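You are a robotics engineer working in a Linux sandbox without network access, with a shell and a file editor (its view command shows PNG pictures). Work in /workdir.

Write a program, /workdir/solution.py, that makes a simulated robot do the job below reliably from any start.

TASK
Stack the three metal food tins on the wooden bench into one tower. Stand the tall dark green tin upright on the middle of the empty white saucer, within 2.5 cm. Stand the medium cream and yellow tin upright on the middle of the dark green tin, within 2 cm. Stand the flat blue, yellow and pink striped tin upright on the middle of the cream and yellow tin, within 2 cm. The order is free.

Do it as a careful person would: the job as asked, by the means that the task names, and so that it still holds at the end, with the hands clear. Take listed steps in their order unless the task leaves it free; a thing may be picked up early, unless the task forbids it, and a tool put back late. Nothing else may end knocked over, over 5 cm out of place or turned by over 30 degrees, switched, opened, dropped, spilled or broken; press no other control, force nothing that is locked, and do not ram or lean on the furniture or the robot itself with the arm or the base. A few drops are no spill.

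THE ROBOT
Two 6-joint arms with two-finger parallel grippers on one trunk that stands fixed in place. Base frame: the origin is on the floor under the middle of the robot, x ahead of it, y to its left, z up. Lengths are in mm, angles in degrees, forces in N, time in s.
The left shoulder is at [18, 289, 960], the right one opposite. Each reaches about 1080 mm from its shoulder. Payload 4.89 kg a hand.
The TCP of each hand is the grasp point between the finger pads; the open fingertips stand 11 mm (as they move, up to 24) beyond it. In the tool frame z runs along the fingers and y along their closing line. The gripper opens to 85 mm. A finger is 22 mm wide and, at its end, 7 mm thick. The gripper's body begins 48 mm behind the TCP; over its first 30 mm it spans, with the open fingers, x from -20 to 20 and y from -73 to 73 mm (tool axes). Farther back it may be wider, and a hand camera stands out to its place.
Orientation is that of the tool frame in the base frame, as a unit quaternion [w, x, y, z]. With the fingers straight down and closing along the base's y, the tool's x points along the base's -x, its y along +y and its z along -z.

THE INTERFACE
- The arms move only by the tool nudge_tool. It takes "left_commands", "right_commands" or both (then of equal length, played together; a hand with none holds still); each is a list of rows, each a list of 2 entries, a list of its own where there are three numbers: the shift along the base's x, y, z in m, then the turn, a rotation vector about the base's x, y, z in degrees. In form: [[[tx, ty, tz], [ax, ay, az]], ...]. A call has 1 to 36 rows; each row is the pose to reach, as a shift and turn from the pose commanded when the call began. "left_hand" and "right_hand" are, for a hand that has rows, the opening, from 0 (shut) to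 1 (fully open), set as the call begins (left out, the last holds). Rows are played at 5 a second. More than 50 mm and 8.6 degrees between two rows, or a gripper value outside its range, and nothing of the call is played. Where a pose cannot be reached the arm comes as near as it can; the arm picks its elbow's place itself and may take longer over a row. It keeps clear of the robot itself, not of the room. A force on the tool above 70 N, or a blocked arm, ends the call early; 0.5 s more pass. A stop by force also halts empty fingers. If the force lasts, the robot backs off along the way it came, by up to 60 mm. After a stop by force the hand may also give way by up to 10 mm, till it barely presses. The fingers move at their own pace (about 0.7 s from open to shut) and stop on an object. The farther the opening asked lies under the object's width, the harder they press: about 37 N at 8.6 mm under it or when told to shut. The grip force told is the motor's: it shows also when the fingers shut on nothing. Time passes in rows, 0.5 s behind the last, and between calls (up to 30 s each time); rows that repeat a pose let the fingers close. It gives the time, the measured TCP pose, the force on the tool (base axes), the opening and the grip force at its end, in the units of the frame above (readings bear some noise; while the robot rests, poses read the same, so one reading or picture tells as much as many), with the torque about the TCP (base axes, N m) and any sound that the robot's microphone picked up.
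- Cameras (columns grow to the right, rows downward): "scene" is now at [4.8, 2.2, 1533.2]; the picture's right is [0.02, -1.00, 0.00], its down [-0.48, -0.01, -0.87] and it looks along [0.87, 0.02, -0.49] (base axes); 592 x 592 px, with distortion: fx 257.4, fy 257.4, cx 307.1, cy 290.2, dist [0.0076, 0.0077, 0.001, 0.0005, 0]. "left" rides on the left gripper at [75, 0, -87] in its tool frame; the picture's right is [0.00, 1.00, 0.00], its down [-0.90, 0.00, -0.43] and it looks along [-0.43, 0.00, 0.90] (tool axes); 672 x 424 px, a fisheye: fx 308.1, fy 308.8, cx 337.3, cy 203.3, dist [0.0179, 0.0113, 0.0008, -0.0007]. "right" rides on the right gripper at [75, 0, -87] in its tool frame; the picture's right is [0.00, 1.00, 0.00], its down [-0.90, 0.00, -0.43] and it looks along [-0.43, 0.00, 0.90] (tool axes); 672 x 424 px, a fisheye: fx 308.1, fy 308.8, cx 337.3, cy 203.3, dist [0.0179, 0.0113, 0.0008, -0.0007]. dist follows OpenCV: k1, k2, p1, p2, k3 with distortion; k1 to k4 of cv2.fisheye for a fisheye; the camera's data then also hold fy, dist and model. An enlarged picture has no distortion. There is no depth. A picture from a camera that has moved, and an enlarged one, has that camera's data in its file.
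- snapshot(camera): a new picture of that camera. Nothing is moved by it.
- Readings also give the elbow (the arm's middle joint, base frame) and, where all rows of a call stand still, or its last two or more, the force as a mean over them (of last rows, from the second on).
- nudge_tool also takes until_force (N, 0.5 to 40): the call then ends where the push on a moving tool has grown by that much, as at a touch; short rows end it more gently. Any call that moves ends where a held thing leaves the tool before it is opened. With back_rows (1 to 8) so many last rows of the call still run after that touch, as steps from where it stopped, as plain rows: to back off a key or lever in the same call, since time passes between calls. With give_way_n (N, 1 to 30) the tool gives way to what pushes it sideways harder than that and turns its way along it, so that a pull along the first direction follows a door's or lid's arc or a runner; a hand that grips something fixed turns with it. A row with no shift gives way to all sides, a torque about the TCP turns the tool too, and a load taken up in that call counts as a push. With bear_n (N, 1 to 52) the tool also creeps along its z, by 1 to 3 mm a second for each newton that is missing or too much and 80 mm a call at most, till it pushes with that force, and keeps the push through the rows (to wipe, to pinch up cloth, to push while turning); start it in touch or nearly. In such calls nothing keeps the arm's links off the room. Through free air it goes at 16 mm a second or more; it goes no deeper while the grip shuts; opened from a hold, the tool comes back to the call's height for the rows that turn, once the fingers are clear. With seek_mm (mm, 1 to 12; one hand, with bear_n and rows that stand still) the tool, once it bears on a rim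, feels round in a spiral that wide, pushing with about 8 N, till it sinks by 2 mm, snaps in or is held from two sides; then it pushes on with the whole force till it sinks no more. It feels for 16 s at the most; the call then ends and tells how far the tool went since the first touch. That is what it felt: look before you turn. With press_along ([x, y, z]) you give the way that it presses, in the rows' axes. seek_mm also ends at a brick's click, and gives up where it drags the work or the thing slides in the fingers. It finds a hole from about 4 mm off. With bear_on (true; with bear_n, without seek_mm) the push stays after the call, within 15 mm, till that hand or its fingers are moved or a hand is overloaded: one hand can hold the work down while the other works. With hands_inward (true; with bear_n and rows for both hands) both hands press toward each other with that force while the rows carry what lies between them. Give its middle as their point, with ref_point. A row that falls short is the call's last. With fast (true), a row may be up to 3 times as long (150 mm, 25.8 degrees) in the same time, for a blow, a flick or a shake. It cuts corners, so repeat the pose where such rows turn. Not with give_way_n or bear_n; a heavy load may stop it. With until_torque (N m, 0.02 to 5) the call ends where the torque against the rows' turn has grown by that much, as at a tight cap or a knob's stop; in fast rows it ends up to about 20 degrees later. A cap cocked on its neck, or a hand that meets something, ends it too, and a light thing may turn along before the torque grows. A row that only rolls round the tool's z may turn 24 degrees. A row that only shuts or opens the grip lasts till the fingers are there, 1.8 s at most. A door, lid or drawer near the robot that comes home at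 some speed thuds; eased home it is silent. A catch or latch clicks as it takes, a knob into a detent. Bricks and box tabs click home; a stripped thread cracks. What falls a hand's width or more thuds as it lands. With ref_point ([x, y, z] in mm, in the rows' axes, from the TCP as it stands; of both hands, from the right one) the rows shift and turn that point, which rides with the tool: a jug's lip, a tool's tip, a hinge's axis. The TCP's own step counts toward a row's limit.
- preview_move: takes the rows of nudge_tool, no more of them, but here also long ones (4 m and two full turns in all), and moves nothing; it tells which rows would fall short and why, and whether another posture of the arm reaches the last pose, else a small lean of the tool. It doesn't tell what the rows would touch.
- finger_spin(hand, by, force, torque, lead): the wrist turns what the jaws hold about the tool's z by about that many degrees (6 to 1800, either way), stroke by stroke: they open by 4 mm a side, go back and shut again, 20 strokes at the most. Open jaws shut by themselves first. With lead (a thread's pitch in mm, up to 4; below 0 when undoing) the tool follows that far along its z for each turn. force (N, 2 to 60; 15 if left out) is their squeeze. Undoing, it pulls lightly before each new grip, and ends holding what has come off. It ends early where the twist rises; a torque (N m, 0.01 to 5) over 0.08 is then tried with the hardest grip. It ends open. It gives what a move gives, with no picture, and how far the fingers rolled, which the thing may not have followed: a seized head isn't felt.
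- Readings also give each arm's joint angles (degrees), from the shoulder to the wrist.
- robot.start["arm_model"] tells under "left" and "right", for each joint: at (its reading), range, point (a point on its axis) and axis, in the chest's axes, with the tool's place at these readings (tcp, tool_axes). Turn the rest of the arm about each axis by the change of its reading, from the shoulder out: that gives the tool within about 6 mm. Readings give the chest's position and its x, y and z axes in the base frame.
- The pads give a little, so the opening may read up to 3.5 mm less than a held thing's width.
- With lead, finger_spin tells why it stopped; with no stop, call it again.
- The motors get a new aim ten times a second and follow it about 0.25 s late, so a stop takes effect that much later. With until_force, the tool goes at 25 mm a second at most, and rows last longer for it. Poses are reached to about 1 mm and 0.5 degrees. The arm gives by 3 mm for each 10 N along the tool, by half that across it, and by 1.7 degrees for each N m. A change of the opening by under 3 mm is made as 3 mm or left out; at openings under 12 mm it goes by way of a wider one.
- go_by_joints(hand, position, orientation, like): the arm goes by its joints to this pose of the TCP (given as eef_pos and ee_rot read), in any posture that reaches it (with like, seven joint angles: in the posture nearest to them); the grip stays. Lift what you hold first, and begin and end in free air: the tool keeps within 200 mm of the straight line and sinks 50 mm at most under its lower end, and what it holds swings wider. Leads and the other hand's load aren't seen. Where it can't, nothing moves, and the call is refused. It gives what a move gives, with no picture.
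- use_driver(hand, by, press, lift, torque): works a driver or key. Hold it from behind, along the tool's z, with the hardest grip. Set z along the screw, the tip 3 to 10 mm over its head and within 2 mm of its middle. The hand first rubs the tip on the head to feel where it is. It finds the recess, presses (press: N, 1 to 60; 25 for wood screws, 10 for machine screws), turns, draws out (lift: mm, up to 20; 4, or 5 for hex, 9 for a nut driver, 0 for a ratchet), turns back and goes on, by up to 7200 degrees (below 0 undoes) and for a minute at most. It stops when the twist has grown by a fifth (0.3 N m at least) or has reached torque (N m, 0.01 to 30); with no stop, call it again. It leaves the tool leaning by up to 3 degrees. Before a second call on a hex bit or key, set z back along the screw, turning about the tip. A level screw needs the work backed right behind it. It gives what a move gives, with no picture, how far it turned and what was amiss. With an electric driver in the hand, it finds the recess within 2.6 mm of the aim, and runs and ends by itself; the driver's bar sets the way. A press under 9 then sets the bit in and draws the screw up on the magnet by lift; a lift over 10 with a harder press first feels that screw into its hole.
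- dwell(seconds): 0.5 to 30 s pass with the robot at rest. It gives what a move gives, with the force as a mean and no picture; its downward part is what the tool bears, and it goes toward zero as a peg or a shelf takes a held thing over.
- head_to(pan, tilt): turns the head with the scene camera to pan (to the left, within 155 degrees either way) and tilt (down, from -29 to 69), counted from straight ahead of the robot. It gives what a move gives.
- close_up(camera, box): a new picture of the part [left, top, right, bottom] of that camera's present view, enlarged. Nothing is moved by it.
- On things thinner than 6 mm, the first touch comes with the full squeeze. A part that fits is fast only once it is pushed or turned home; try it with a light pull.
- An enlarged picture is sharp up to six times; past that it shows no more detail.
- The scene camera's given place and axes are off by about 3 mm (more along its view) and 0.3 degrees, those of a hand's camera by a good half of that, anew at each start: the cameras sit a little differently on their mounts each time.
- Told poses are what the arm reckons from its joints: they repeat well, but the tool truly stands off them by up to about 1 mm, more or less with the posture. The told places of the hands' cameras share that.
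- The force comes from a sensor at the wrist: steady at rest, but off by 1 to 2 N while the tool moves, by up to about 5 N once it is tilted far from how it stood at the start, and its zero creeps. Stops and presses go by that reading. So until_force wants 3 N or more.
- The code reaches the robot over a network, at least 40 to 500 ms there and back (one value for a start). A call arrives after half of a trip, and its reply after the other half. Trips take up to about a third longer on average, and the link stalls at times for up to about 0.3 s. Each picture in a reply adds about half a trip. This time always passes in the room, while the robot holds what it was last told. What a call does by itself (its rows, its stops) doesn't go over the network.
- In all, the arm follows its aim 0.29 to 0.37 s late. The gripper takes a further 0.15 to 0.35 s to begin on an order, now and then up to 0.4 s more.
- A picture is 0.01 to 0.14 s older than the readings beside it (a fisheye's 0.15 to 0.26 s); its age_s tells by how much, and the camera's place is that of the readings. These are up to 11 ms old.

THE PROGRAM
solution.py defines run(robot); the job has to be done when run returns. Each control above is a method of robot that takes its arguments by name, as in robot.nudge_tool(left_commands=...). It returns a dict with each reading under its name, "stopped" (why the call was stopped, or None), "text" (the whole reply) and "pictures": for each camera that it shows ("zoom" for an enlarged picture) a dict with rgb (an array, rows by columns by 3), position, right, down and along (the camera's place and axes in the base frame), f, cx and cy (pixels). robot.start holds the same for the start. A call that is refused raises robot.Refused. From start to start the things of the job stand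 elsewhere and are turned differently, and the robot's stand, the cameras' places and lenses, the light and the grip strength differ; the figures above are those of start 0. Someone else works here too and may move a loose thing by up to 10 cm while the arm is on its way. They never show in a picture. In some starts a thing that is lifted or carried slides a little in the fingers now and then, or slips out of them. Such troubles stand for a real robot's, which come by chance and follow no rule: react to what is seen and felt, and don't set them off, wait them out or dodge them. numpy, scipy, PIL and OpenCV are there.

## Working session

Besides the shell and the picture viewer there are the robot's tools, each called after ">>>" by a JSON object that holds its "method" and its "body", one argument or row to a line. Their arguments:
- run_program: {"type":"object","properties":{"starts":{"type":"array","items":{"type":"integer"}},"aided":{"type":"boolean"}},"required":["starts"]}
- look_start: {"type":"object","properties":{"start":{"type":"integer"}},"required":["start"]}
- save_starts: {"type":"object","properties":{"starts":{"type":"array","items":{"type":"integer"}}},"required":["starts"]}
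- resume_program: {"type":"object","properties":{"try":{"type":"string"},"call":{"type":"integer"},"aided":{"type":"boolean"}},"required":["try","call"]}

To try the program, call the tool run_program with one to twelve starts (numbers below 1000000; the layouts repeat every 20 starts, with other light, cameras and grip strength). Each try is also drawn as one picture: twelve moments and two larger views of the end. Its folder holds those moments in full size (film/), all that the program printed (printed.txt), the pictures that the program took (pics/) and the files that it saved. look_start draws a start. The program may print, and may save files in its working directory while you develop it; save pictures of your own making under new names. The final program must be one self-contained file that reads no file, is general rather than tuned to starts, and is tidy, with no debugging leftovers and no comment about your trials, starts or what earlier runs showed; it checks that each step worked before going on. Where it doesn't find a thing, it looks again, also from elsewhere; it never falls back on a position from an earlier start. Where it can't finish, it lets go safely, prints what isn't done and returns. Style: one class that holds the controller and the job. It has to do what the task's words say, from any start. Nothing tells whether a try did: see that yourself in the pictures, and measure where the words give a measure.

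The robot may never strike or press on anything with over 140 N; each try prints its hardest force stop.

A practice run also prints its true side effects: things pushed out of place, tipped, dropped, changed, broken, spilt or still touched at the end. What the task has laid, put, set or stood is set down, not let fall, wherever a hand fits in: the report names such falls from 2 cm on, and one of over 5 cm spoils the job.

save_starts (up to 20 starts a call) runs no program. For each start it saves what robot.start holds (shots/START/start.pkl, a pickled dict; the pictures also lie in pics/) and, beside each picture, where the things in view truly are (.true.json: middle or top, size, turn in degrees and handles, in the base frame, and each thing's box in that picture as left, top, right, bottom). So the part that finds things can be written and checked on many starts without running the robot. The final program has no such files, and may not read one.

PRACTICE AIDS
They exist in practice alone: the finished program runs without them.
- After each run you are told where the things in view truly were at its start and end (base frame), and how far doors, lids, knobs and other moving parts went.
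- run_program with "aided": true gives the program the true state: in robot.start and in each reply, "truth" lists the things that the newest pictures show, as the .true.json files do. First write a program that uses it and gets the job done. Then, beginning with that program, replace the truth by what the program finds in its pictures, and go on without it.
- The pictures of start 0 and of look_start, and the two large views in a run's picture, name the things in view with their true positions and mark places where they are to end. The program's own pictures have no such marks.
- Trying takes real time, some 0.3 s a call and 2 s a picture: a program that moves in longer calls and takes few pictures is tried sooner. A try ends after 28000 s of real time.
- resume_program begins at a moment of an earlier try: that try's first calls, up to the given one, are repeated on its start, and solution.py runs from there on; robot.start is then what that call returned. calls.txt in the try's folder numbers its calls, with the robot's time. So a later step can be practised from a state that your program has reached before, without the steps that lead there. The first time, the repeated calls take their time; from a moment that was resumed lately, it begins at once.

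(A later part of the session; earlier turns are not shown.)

```bash
cd /workdir && cmp solution.py dev/main.py && wc -l solution.py && ls runs | tail -15 && cat solution.py
```

```text
624 solution.py
015_start168
016_start156
016_start157
017_start169
017_start170
017_start171
017_start172
017_start173
017_start174
017_start175
017_start176
017_start177
017_start178
017_start179
017_start180
"""Stack the three food tins on the saucer: green, then cream, then the flat one.

The head camera finds the things by fitting models of them to its pictures, and
checks the tower after every step. The camera of the working hand aims each grasp
and each set-down. Lengths are in mm in the base frame, and the place of a thing is
the middle of its foot.
"""
from itertools import product

import cv2
import numpy as np
from numpy.linalg import norm
from scipy.spatial.transform import Rotation

UP = np.array([0.0, 0.0, 1.0])

# The bench and the things of the job.
BENCH = 880.0
RADIUS = {"saucer": 60.0, "green": 37.5, "cream": 34.0, "flat": 35.5}
HEIGHT = {"saucer": 14.0, "green": 80.0, "cream": 60.0, "flat": 36.0}
TITLE = {"saucer": "saucer", "green": "green tin", "cream": "cream tin", "flat": "striped tin"}
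SUPPORT = {"green": "saucer", "cream": "green", "flat": "cream"}
LEVEL = {"green": BENCH + 5, "cream": BENCH + 85, "flat": BENCH + 145}  # feet in the tower
OFF_CENTRE = {"green": 15.0, "cream": 12.0, "flat": 12.0}  # the most that is accepted
GRIP_HEIGHT = {"green": 58.0, "cream": 38.0, "flat": 23.0}  # of the TCP over the foot

# The range of the bench's colour in white light, and the labels' colours by height over the foot.
WOOD = (164, 130, 68), (170, 130, 73)
CREAM, GREEN, BROWN = (190, 172, 120), (44, 60, 30), (108, 59, 20)
YELLOW, PINK, BLUE = (158, 121, 35), (142, 97, 59), (51, 44, 38)
LABEL = {
    "green": {7: CREAM, 13: GREEN, 16: GREEN, 41: GREEN, 58: GREEN, 64: CREAM, 73: CREAM},
    "cream": {11: CREAM, 28: CREAM, 43: CREAM, 48: BROWN, 54: BROWN},
    "flat": {12: PINK, 18: YELLOW, 22: YELLOW, 29: BLUE},
}

# The robot. The outline of an open hand is in tool axes: fingers, knuckles, body, camera.
SIDE = {"left": 1, "right": -1}
HAND_OUTLINE = np.array(
    [(x * dx, y * dy, z)
     for x, y, z in ((11, 52, 17), (13, 65, -25), (20, 73, -45), (40, 40, -78))
     for dx in (-1, 0, 1) for dy in (-1, 1)]
    + [(x, y, -65) for x in (55, 100) for y in (-25, 0, 25)], float)
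FINGERTIP = 10.0  # beyond the TCP
TOUCH = 7.0  # N
BESIDE = 110.0  # how far beside its support a carried tin waits while the hand looks
ROUNDS = 25


def ring(radius, z, angles):
    """Points round the z axis, at the given angles or at so many even ones."""
    if np.isscalar(angles):
        angles = np.linspace(0, 2 * np.pi, angles, endpoint=False)
    parts = np.broadcast_arrays(radius * np.cos(angles), radius * np.sin(angles), z)
    return np.stack(parts, -1).astype(np.float32)


def grid(centre, span, step):
    """Level points within span (one value, or one each for x and y) of the centre."""
    x, y = np.broadcast_to(span, 2)
    return np.mgrid[-x:x + 0.01:step, -y:y + 0.01:step, 0:1].reshape(3, -1).T + centre


def outline(name):
    """Points just round the foot and the top of a thing."""
    return np.concatenate([ring(RADIUS[name] + 1, z, 24) for z in (0, HEIGHT[name])])


def at_height(point, z):
    return np.array([point[0], point[1], z], float)


def apart(a, b):
    """The distance as seen from above."""
    return norm(np.subtract(a, b)[..., :2], axis=-1)


def orientation(yaw, lean):
    """Fingers down, the wrist leaning back to the camera's side, then turned about the vertical."""
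    return Rotation.from_euler("yz", [180 - lean, yaw], degrees=True)


def from_arm_base(hand, point):
    return np.subtract(point, [60, 420 * SIDE[hand], 960])


def spare_reach(hand, point, rotation):
    """How far the arm is from full stretch with its TCP in this pose."""
    along = rotation.apply(UP)
    wrist = from_arm_base(hand, point) - 242 * along
    outward = norm(wrist[:2])
    lean = np.arctan2(along[:2] @ wrist[:2] / outward, -along[2])
    in_plane = np.sqrt(max(outward ** 2 - 133 ** 2, 0))
    return 817 - np.hypot(in_plane - 100 * np.cos(lean), wrist[2] - 100 * np.sin(lean))


def project(view, points):
    """The pixels of base-frame points."""
    axes = np.float32([view["right"], view["down"], view["along"]])
    x, y, z = np.moveaxis((points - np.float32(view["position"])) @ axes.T, -1, 0)
    if view.get("model") == "fisheye":
        off_axis = np.hypot(x, y) + 1e-6
        angle = np.arctan2(off_axis, z)
        scale = angle * np.polyval([*view["dist"][::-1], 1], angle ** 2) / off_axis
    else:
        scale = 1 / np.maximum(z, 1)
    u = view["cx"] + view["f"] * x * scale
    v = view["cy"] + view.get("fy", view["f"]) * y * scale
    return np.stack([u, v], -1).astype(np.float32)


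def tones(rgb):
    """Brightness, redness and yellowness, scaled so that 1 is a plain difference."""
    r, g, b = np.moveaxis(np.log(np.asarray(rgb, np.float32) + 10), -1, 0)
    return np.stack([g / 0.6, (r - g) / 0.16, (g - b) / 0.26], -1)


def make_view(picture):
    """The picture with its tones, balanced by the bench's wood; a fourth layer marks what is seen."""
    rgb = cv2.GaussianBlur(picture["rgb"].astype(np.float32), (0, 0), 0.8)
    pixels = rgb[::4, ::4].reshape(-1, 3)
    r, g, b = pixels.T
    warm = (r > g) & (g > 1.4 * b) & (g > 0.5 * r)
    pixels = pixels[warm] if warm.any() else pixels
    lit = pixels[pixels[:, 1] >= np.percentile(pixels[:, 1], 40)]
    wood = np.maximum(np.median(lit, axis=0), 1)
    gain = np.clip(wood * WOOD[0][1] / wood[1], *WOOD) / wood
    layers = np.dstack([tones(rgb * gain), np.ones(rgb.shape[:2], np.float32)])
    return dict(picture, layers=layers, wood=tones(wood * gain))


def without(view, things):
    """The view with the pixels of these things marked as unseen."""
    layers = view["layers"].copy()
    for name, foot in things.items():
        hull = cv2.convexHull(np.round(project(view, foot + outline(name))).astype(np.int32))
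        cv2.fillConvexPoly(layers, hull, (0, 0, 0, 0))
    return dict(view, layers=layers)


def sample(view, points):
    """The tones at a table of points, and which of them are seen."""
    values = cv2.remap(view["layers"], project(view, points), None, cv2.INTER_LINEAR)
    return values[..., :3], values[..., 3] > 0.99


def clutter(views, points, doubt=0.0):
    """For each row of points, the share that shows no bare wood; hidden ones count by the doubt."""
    seen, bare = False, False
    for view in views:
        tone, here = sample(view, points)
        bright, red, yellow = np.moveaxis(tone - view["wood"], -1, 0)
        shade = np.maximum(-bright, 0)
        wood = ((-2.2 < bright) & (bright < 0.6) & (-0.45 < red) & (red < 0.6 + 0.5 * shade)
                & (np.abs(yellow) < 0.45 + 0.15 * shade))
        seen, bare = seen | here, bare | (here & wood)
    return np.where(seen, ~bare, doubt).mean(axis=1)


def contrast(a, b):
    square = ((a - b) ** 2).sum(-1)
    return square / (square + 0.6)


def top_cues(view, name, feet, gap):
    """A pale disc with a sharp rim. Each cue is a weight, its matches and which are seen."""
    radius, height = RADIUS[name], HEIGHT[name]
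    brightness, trim = (8.7, 3.5) if name == "saucer" else (8.0, 0.0)

    def paleness(tone):
        excess = np.maximum((tone - [brightness, 0.3, 0.55]) * [-1, 1, 1], 0)
        return np.exp(-0.5 * (excess ** 2).sum(-1))

    disc = np.concatenate([ring(0.35 * radius, height, 6), ring(0.75 * radius, height, 12)])
    top, top_seen = sample(view, feet + disc)
    inner, inner_seen = sample(view, feet + ring(radius - trim - gap, height, 36))
    outer, outer_seen = sample(view, feet + ring(radius + gap, height, 36))
    step = np.clip(1.5 * (paleness(inner) - paleness(outer)), 0, 1)
    return [(1, paleness(top), top_seen),
            (1, step, inner_seen & outer_seen),
            (1, contrast(inner, outer), inner_seen & outer_seen)]


def wall_cues(view, name, feet, gap):
    """A tin's label and outline. They count for less the steeper the camera looks down."""
    radius = RADIUS[name] - 1
    dx, dy, dz = np.moveaxis(np.float32(view["position"]) - feet, -1, 0)
    distance = np.maximum(np.hypot(dx, dy), radius)
    facing, half = np.arctan2(dy, dx), np.arccos(radius / distance)
    weight = np.clip(np.mean((distance - radius) / dz), 0.1, 1)
    fan = facing + half * np.linspace(-0.7, 0.7, 7)

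    heights, colours = zip(*LABEL[name].items())
    bands = ring(radius - 0.5, np.repeat(heights, 7), np.tile(fan, len(heights)))
    label, label_seen = sample(view, feet + bands)
    misfit = ((label - np.repeat(tones(colours), 7, axis=0)) ** 2).sum(-1)

    angles = np.hstack([facing + half * np.repeat([-1, 1], 5), fan])
    heights = np.r_[np.tile(np.linspace(0.1, 0.9, 5) * HEIGHT[name], 2), np.zeros(7)]
    inner, inner_seen = sample(view, feet + ring(radius - gap, heights, angles))
    outer, outer_seen = sample(view, feet + ring(radius + gap, heights, angles))
    return [(2 * weight, np.exp(-0.5 * misfit), label_seen),
            (weight, contrast(inner, outer), inner_seen & outer_seen)]


def likeness(view, name, feet, gap, covered):
    """For each place, how well the view shows the thing standing there, from 0 to 1."""
    feet = np.float32(feet)[:, None]
    cues = [] if covered else top_cues(view, name, feet, gap)
    cues += wall_cues(view, name, feet, gap) if name in LABEL else []
    logs = [np.log(((match * seen).mean(1) + 0.02) / (seen.mean(1) + 0.1))
            for _, match, seen in cues]
    pixels = project(view, feet + outline(name)[::3])
    in_frame = ((pixels >= 0) & (pixels < view["rgb"].shape[1::-1])).all(-1).mean(1)
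    return in_frame * np.exp(np.average(logs, axis=0, weights=[cue[0] for cue in cues]))


def best_fit(view, name, centre, span, covered=False):
    """The score and the place of the thing's best fit near the centre, at the centre's height."""
    feet = grid(centre, span, 5)
    scores = likeness(view, name, feet, 3.5, covered)
    fits = []
    for _ in range(3):
        foot = feet[scores.argmax()]
        scores[apart(feet, foot) < 20] = 0
        for reach, step, gap in ((6, 1.5, 2.0), (1.5, 0.5, 1.5)):
            near = grid(foot, reach, step)
            fine = likeness(view, name, near, gap, covered)
            foot = near[fine.argmax()]
        fits.append((fine.max(), foot))
    return max(fits, key=lambda fit: fit[0])


def find_things(views, known):
    """The places of the tins and the saucer: the known ones, and what else the views show."""
    things = dict(known)

    def search(name, levels):
        rest = [without(view, things) for view in views]
        fits = [(*best_fit(view, name, at_height(view["aim"], z), (220, 310)), view)
                for view in rest for z in levels]
        return max(fits, key=lambda fit: fit[0])

    def search_near(name, above, span, covered):
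        fits = [best_fit(view, name, at_height(above, LEVEL[name]), span, covered) for view in views]
        return max(fits, key=lambda fit: fit[0])

    fits = {tin: search(tin, [BENCH] if tin == "green" or support in known else [BENCH, LEVEL[tin]])
            for tin, support in SUPPORT.items() if tin not in known}
    for tin, (score, foot, view) in sorted(fits.items(), key=lambda item: -item[1][0]):
        lid = foot + HEIGHT[tin] * UP + ring(0.5 * RADIUS[tin], 0, 12)[None]
        unclaimed = sample(without(view, things), lid)[1].mean() > 0.4
        if score > 0.5 and unclaimed:
            things[tin] = foot

    for upper in ("flat", "cream"):
        lower = SUPPORT[upper]
        if upper in things and things[upper][2] > BENCH and lower not in known:
            # A covered tin shows only its label, so it counts as displaced on plain evidence only.
            centred, displaced = (search_near(lower, things[upper], span, True) for span in (0, 25))
            score, things[lower] = displaced if displaced[0] > centred[0] + 0.04 else centred
            if score < 0.4:
                del things[lower]

    if "saucer" not in known:
        score, foot, _ = search("saucer", [BENCH])
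        if score > 0.65:
            things["saucer"] = foot
    if {"green", "saucer"} <= things.keys():
        if things["green"][2] == BENCH and apart(things["green"], things["saucer"]) < 35:
            things["green"] = search_near("green", things["green"], 10, False)[1]
    return things


class TinStacker:
    """Looks, moves one tin, and looks again, until the tower stands.

    A step that goes wrong raises RuntimeError; the hand then lets go safely, and the
    next round starts from what is seen.
    """

    def __init__(self, robot):
        self.robot = robot
        self.state = robot.start
        self.head = None  # the head camera's data
        self.things = {}  # the places last seen
        self.views = []  # the views that showed them
        self.held = None  # hand, tin and the place it was taken from
        self.grip_height = 0.0  # of the TCP over the held tin's foot
        self.blocked_yaws = []  # of grasps that met something next to the tin
        self.rim_touches = 0  # grasps that met the tin's own rim

    def run(self):
        self.state = self.robot.head_to(pan=0, tilt=42)
        self.head = self.robot.snapshot(camera="scene")["pictures"]["scene"]
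        misses = 0
        for rounds_left in range(ROUNDS, -1, -1):
            try:
                self.clear_hands()
                self.survey()
                tin = next((tin for tin in SUPPORT if not self.is_stacked(tin)), None)
                if tin is None or not rounds_left:
                    break
                found = tin in self.things and SUPPORT[tin] in self.things
                misses = 0 if found else misses + 1
                if found:
                    self.work_on(tin)
                elif misses == 3:
                    break
            except (RuntimeError, self.robot.Refused) as trouble:
                print(f"Trying again: {trouble}.")
        self.report()

    def report(self):
        for tin, support in SUPPORT.items():
            if self.is_stacked(tin):
                offset = apart(self.things[tin], self.things[support])
                print(f"The {TITLE[tin]} stands on the {TITLE[support]}, {offset:.0f} mm off centre.")
            else:
                lost = "".join(f" The {TITLE[name]} was not found."
                               for name in (tin, support) if name not in self.things)
                print(f"Not done: the {TITLE[tin]} on the middle of the {TITLE[support]}.{lost}")

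    # Seeing

    def zoom(self, aim, half_width):
        """The head camera's enlarged view round a point."""
        u, v = project(self.head, aim)
        half = self.head["f"] * half_width / ((aim - self.head["position"]) @ self.head["along"])
        rows, columns = self.head["rgb"].shape[:2]
        box = np.clip([u - half, v - half, u + half, v + half], 0, [columns, rows] * 2)
        reply = self.robot.close_up(camera="scene", box=[int(edge) for edge in box])
        return dict(make_view(reply["pictures"]["zoom"]), aim=aim)

    def hand_view(self, hand):
        picture = self.robot.snapshot(camera=hand)["pictures"][hand]
        return dict(make_view(picture), aim=self.pose(hand)[0] + [80, 0, 0])

    def survey(self):
        """Find all things with the head camera; if one is missing, with the hands' cameras too."""
        views = [self.zoom(np.array([720, y, BENCH + 50]), 310) for y in (-470, 0, 470)]
        self.things = find_things(views, {})
        if len(self.things) < len(RADIUS):
            for hand, side in SIDE.items():
                for y in (550, 330, 110):
                    self.move(hand, [640, y * side, BENCH + 280])
                    views.append(self.hand_view(hand))
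                self.park(hand)
            self.things = find_things(views, self.things)
        self.views = [without(view, self.things) for view in views]

    def carried(self):
        """The held tin and its place, if there is one."""
        if not self.held:
            return {}
        hand, tin, _ = self.held
        return {tin: self.pose(hand)[0] - self.grip_height * UP}

    def look(self, hand, name, expected, tolerance):
        """The thing's place by the hand's camera, or None if it isn't where it is expected."""
        view = without(self.hand_view(hand), self.carried())
        score, foot = best_fit(view, name, expected, tolerance + 15)
        return foot if score > 0.38 and apart(foot, expected) < tolerance else None

    def glance(self, name):
        """The thing's place by the head camera, near where it was last seen, or None."""
        view = without(self.zoom(self.things[name] + 30 * UP, 220), self.carried())
        score, foot = best_fit(view, name, self.things[name], 120)
        return foot if score > 0.53 else None

    def is_stacked(self, tin):
        foot, under = self.things.get(tin), self.things.get(SUPPORT[tin])
        return (foot is not None and under is not None and foot[2] == LEVEL[tin]
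                and apart(foot, under) <= OFF_CENTRE[tin])

    # Planning

    def clear_height(self, but=None):
        """A height that passes over the tins and over the crockery on the bench."""
        tops = [foot[2] + HEIGHT[name] for name, foot in self.things.items() if name != but]
        return max([BENCH + 80, *tops]) + 38

    def crowding(self, tin, rotation):
        """How near the open hand comes to other things when it takes the tin this way."""
        foot = self.things[tin]
        points = foot + GRIP_HEIGHT[tin] * UP + rotation.apply(HAND_OUTLINE)
        cost = 0
        for name, other in self.things.items():
            low = points[points[:, 2] < other[2] + HEIGHT[name] + 8]
            if name != tin and len(low):
                cost += max(0, 20 + RADIUS[name] - apart(low, other).min()) ** 2 / 20
        # The head camera sees the tin, so unknown things can only stand beside or behind it.
        ground = points[points[:, 0] > foot[0] - 25] * [1, 1, 0] + BENCH * UP
        space = ground[:, None] + np.concatenate([ring(8, z, 6) for z in (0, 25)])
        return cost + 20 * clutter(self.views, space, doubt=0.5).mean()

    def plan(self, tin, goal):
        """The hand, lean, taking yaw and setting yaw for a move to the goal, or None."""
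        foot = self.things[tin]
        high = max(self.clear_height(tin) + GRIP_HEIGHT[tin], goal[2] + HEIGHT[tin] + 45)
        options = []
        for hand, lean in product(SIDE, (0, 15, 30)):
            x, y, _ = from_arm_base(hand, goal)
            set_yaw = 0.7 * np.degrees(np.arctan2(y, x)) if lean else 0.0
            at_goal = min(
                spare_reach(hand, at_height(goal, high), orientation(set_yaw, lean)),
                spare_reach(hand, at_height(self.beside(hand, foot, goal), high), orientation(0, lean)))
            for yaw in range(-90, 91, 15):
                rotation = orientation(yaw, lean)
                spare = min(at_goal, spare_reach(hand, at_height(foot, high), rotation))
                if spare > 22:
                    away = abs((np.subtract(self.blocked_yaws, yaw) + 90) % 180 - 90)
                    cost = (self.crowding(tin, rotation) + 0.5 * np.maximum(45 - away, 0).sum()
                            + abs(yaw) / 25 + lean ** 2 / 75 - spare / 200)
                    options.append((cost, hand, lean, yaw, set_yaw))
        return min(options)[1:] if options else None

    @staticmethod
    def beside(hand, source, goal):
        """The point next to the goal, on the side that the tin comes from."""
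        side = np.sign(source[1] - goal[1]) if abs(source[1] - goal[1]) > BESIDE else SIDE[hand]
        return goal + [0, side * BESIDE, 0]

    def free_spots(self, tin, near):
        """Bare places on the bench with room for the tin and the hand, the nearest first."""
        front = min(foot[0] for foot in self.things.values())
        spots = grid([front + 50, 0, BENCH], (50, 600), 25)
        area = np.concatenate([ring(radius, 0, 16) for radius in (15, 40, 65)])
        area = area[area[:, 0] > -30]
        spots = spots[clutter(self.views, spots[:, None] + area) < 0.05]
        for name, foot in self.things.items():
            if name != tin:
                spots = spots[apart(spots, foot) > RADIUS[name] + 100]
        return spots[np.argsort(apart(spots, near))]

    # Moving

    def pose(self, hand):
        w, x, y, z = self.state[f"{hand}_ee_rot"]
        return np.array(self.state[f"{hand}_eef_pos"], float), Rotation.from_quat([x, y, z, w])

    def grips(self, hand, tin):
        return abs(self.state[f"{hand}_width"] - (2 * RADIUS[tin] - 3)) < 5

    def play(self, hand, rows, **options):
        """Play rows and make sure that a held tin is still held. Returns why they were stopped."""
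        self.state = self.robot.nudge_tool(**{f"{hand}_commands": rows}, **options)
        stopped = self.state["stopped"]
        if self.held and ("held thing" in (stopped or "") or not self.grips(*self.held[:2])):
            tin, self.held = self.held[1], None
            raise RuntimeError(f"the {TITLE[tin]} slipped out of the fingers")
        return stopped

    def line(self, hand, target, rotation, step):
        """The rows of a straight move."""
        position, facing = self.pose(hand)
        shift = target - position
        turn = np.zeros(3) if rotation is None else (rotation * facing.inv()).as_rotvec(degrees=True)
        count = int(np.clip(np.ceil(max(norm(shift) / step, norm(turn) / 7)), 1, 35))
        return [[(shift * part / 1000).tolist(), (turn * part).tolist()]
                for part in [*np.arange(1, count + 1) / count, 1.0]]

    def move(self, hand, target, rotation=None):
        """A straight move through free air."""
        stopped = self.play(hand, self.line(hand, target, rotation, 22 if self.held else 40))
        if stopped or norm(self.pose(hand)[0] - target) > 8:
            raise RuntimeError(f"the {hand} hand did not get to its place ({stopped or 'too far'})")

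    def feel(self, hand, target):
        """A slow straight move that ends at a touch. Returns whether there was one."""
        return bool(self.play(hand, self.line(hand, target, None, 4), until_force=TOUCH))

    def set_fingers(self, hand, opening):
        self.play(hand, [[[0, 0, 0], [0, 0, 0]]] * 4, **{f"{hand}_hand": opening})

    def rise(self, hand, z):
        position = self.pose(hand)[0]
        if position[2] < z - 2:
            self.play(hand, self.line(hand, at_height(position, z), None, 20))

    def park(self, hand):
        place = np.array([380, 520 * SIDE[hand], BENCH + 320])
        if norm(self.pose(hand)[0] - place) > 10:
            self.rise(hand, self.clear_height() + 10)
            self.move(hand, place, orientation(0, 0))

    def clear_hands(self):
        """Put down what is still held, and take both hands out of the head camera's view."""
        if self.held:
            self.put_back()
        for hand in SIDE:
            if self.state[f"{hand}_width"] < 82:
                self.set_fingers(hand, 1)
            self.park(hand)

    # The job

    def work_on(self, tin):
        """Stack the tin, or first make that possible by moving it, or a tin above, to the bench."""
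        above = [other for other, foot in self.things.items()
                 if other in LEVEL and LEVEL[tin] < LEVEL[other] == foot[2]]
        near = self.things[SUPPORT[tin]]
        plan = None if above else self.plan(tin, at_height(near, LEVEL[tin]))
        if plan:
            self.stack(tin, *plan)
            return
        tin = max(above, key=LEVEL.get, default=tin)
        for spot in self.free_spots(tin, near):
            if plan := self.plan(tin, spot):
                hand, lean, take_yaw, set_yaw = plan
                self.take(hand, tin, take_yaw, lean)
                self.carry(hand, tin, spot, orientation(set_yaw, lean))
                self.set_down(hand, tin, spot)
                return
        raise RuntimeError(f"the {TITLE[tin]} is out of reach")

    def stack(self, tin, hand, lean, take_yaw, set_yaw):
        """Take the tin, sight its support from beside it, and set the tin on it."""
        support, source = SUPPORT[tin], self.things[tin]
        self.take(hand, tin, take_yaw, lean)
        earlier = None
        for _ in range(4):
            expected = self.things[support]
            self.carry(hand, tin, self.beside(hand, source, expected), orientation(0, lean))
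            seen = self.look(hand, support, expected, 30)
            if seen is not None:
                self.carry(hand, tin, seen, orientation(set_yaw, lean))
            now = self.glance(support)
            if now is not None:
                self.things[support] = now
            if seen is not None and (apart(now, expected) < 6 if now is not None
                                     else earlier is not None and apart(seen, earlier) < 4):
                self.set_down(hand, tin, at_height(seen, LEVEL[tin]))
                return
            earlier = seen
        raise RuntimeError(f"the {TITLE[support]} was not seen where it should be")

    def take(self, hand, tin, yaw, lean):
        """Grip the tin, check the grip by the opening and by sight, and lift."""
        foot = self.hover(hand, tin, yaw, lean)
        aside = orientation(yaw, lean).apply([0, (0, 4, -4)[self.rim_touches % 3], 0])
        if self.feel(hand, foot + aside + GRIP_HEIGHT[tin] * UP):
            over_lid = self.pose(hand)[0][2] - foot[2] - HEIGHT[tin]
            if abs(over_lid - FINGERTIP) < 6:
                self.rim_touches += 1
                raise RuntimeError(f"a finger came down on the rim of the {TITLE[tin]}")
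            self.blocked_yaws.append(yaw)
            if over_lid > -2 or len(self.blocked_yaws) == 1:
                raise RuntimeError(f"the fingers met something next to the {TITLE[tin]}")
            # The tin is hemmed in, so it is gripped just above what is in the way.
            self.rise(hand, self.pose(hand)[0][2] + 8)
        self.set_fingers(hand, 0)
        if not self.grips(hand, tin) or self.look(hand, tin, foot, 12) is None:
            raise RuntimeError(f"the {TITLE[tin]} is not well between the fingers")
        self.held, self.grip_height = (hand, tin, foot), self.pose(hand)[0][2] - foot[2]
        self.blocked_yaws, self.rim_touches = [], 0
        self.move(hand, at_height(foot + aside, self.clear_height(tin) + self.grip_height))

    def hover(self, hand, tin, yaw, lean):
        """Centre the hand just over the tin until its camera confirms it. Returns the tin's place."""
        foot = self.things[tin]
        lid = foot[2] + HEIGHT[tin]
        self.move(hand, at_height(foot, max(lid + 90, self.clear_height() + 10)), orientation(yaw, lean))
        for looks in range(6):
            seen = self.look(hand, tin, foot, 12 if looks else 30)
            if seen is None:
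                raise RuntimeError(f"the {TITLE[tin]} is no longer where it was")
            if looks >= 2 and apart(seen, foot) < 1.5:
                return seen
            foot = seen
            if self.feel(hand, at_height(foot, lid + 30)):
                self.blocked_yaws.append(yaw)
                raise RuntimeError(f"the hand met something near the {TITLE[tin]}")
        raise RuntimeError(f"the {TITLE[tin]} does not stand still")

    def carry(self, hand, tin, goal, rotation):
        """Bring the held tin over the goal, first drawing it forward from among the crockery."""
        target = at_height(goal, self.clear_height(tin) + self.grip_height)
        position = self.pose(hand)[0]
        if position[0] > target[0] + 40:
            self.move(hand, np.array([target[0], position[1], target[2]]))
        self.move(hand, target, rotation)

    def set_down(self, hand, tin, foot):
        """Lower the tin until it is borne at the right height, and only then let go."""
        touched = self.feel(hand, foot + (self.grip_height - 9) * UP)
        # A tin that has slid in the fingers arrives early, by the depth of the grip at most.
        if not touched or self.pose(hand)[0][2] > foot[2] + HEIGHT[tin] + FINGERTIP:
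            raise RuntimeError(f"the {TITLE[tin]} did not come to rest at the right height")
        if foot[2] == LEVEL[tin] and SUPPORT[tin] == "saucer":
            self.settle(hand)
        self.held = None
        self.things[tin] = foot
        self.set_fingers(hand, 1)

    def settle(self, hand):
        """The saucer's well is a close fit: small turns under a light push sink the tin into it."""
        touch_height = self.pose(hand)[0][2]
        for swing in (8, -8):
            turns = [[[0, 0, 0], [0, 0, swing * float(np.sin(i * np.pi / 3))]] for i in range(1, 25)]
            self.play(hand, turns, bear_n=7, give_way_n=1, press_along=[0, 0, -1])
            if self.pose(hand)[0][2] < touch_height - 2.5:
                return

    def put_back(self):
        """Stand the held tin on the bench: where it came from, or else on a free spot."""
        hand, tin, source = self.held
        spots = [source] if source[2] == BENCH else []
        spots += [spot for spot in self.free_spots(tin, source) if apart(spot, source) > 80][:12:4]
        for spot in spots:
            try:
                self.rise(hand, self.clear_height(tin) + self.grip_height)
                self.carry(hand, tin, spot, None)
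                self.set_down(hand, tin, spot)
            except RuntimeError as trouble:
                print(f"Putting back: {trouble}.")
            if not self.held:
                return
        self.feel(hand, at_height(self.pose(hand)[0], BENCH + self.grip_height - 9))
        self.held = None


def run(robot):
    TinStacker(robot).run()
```

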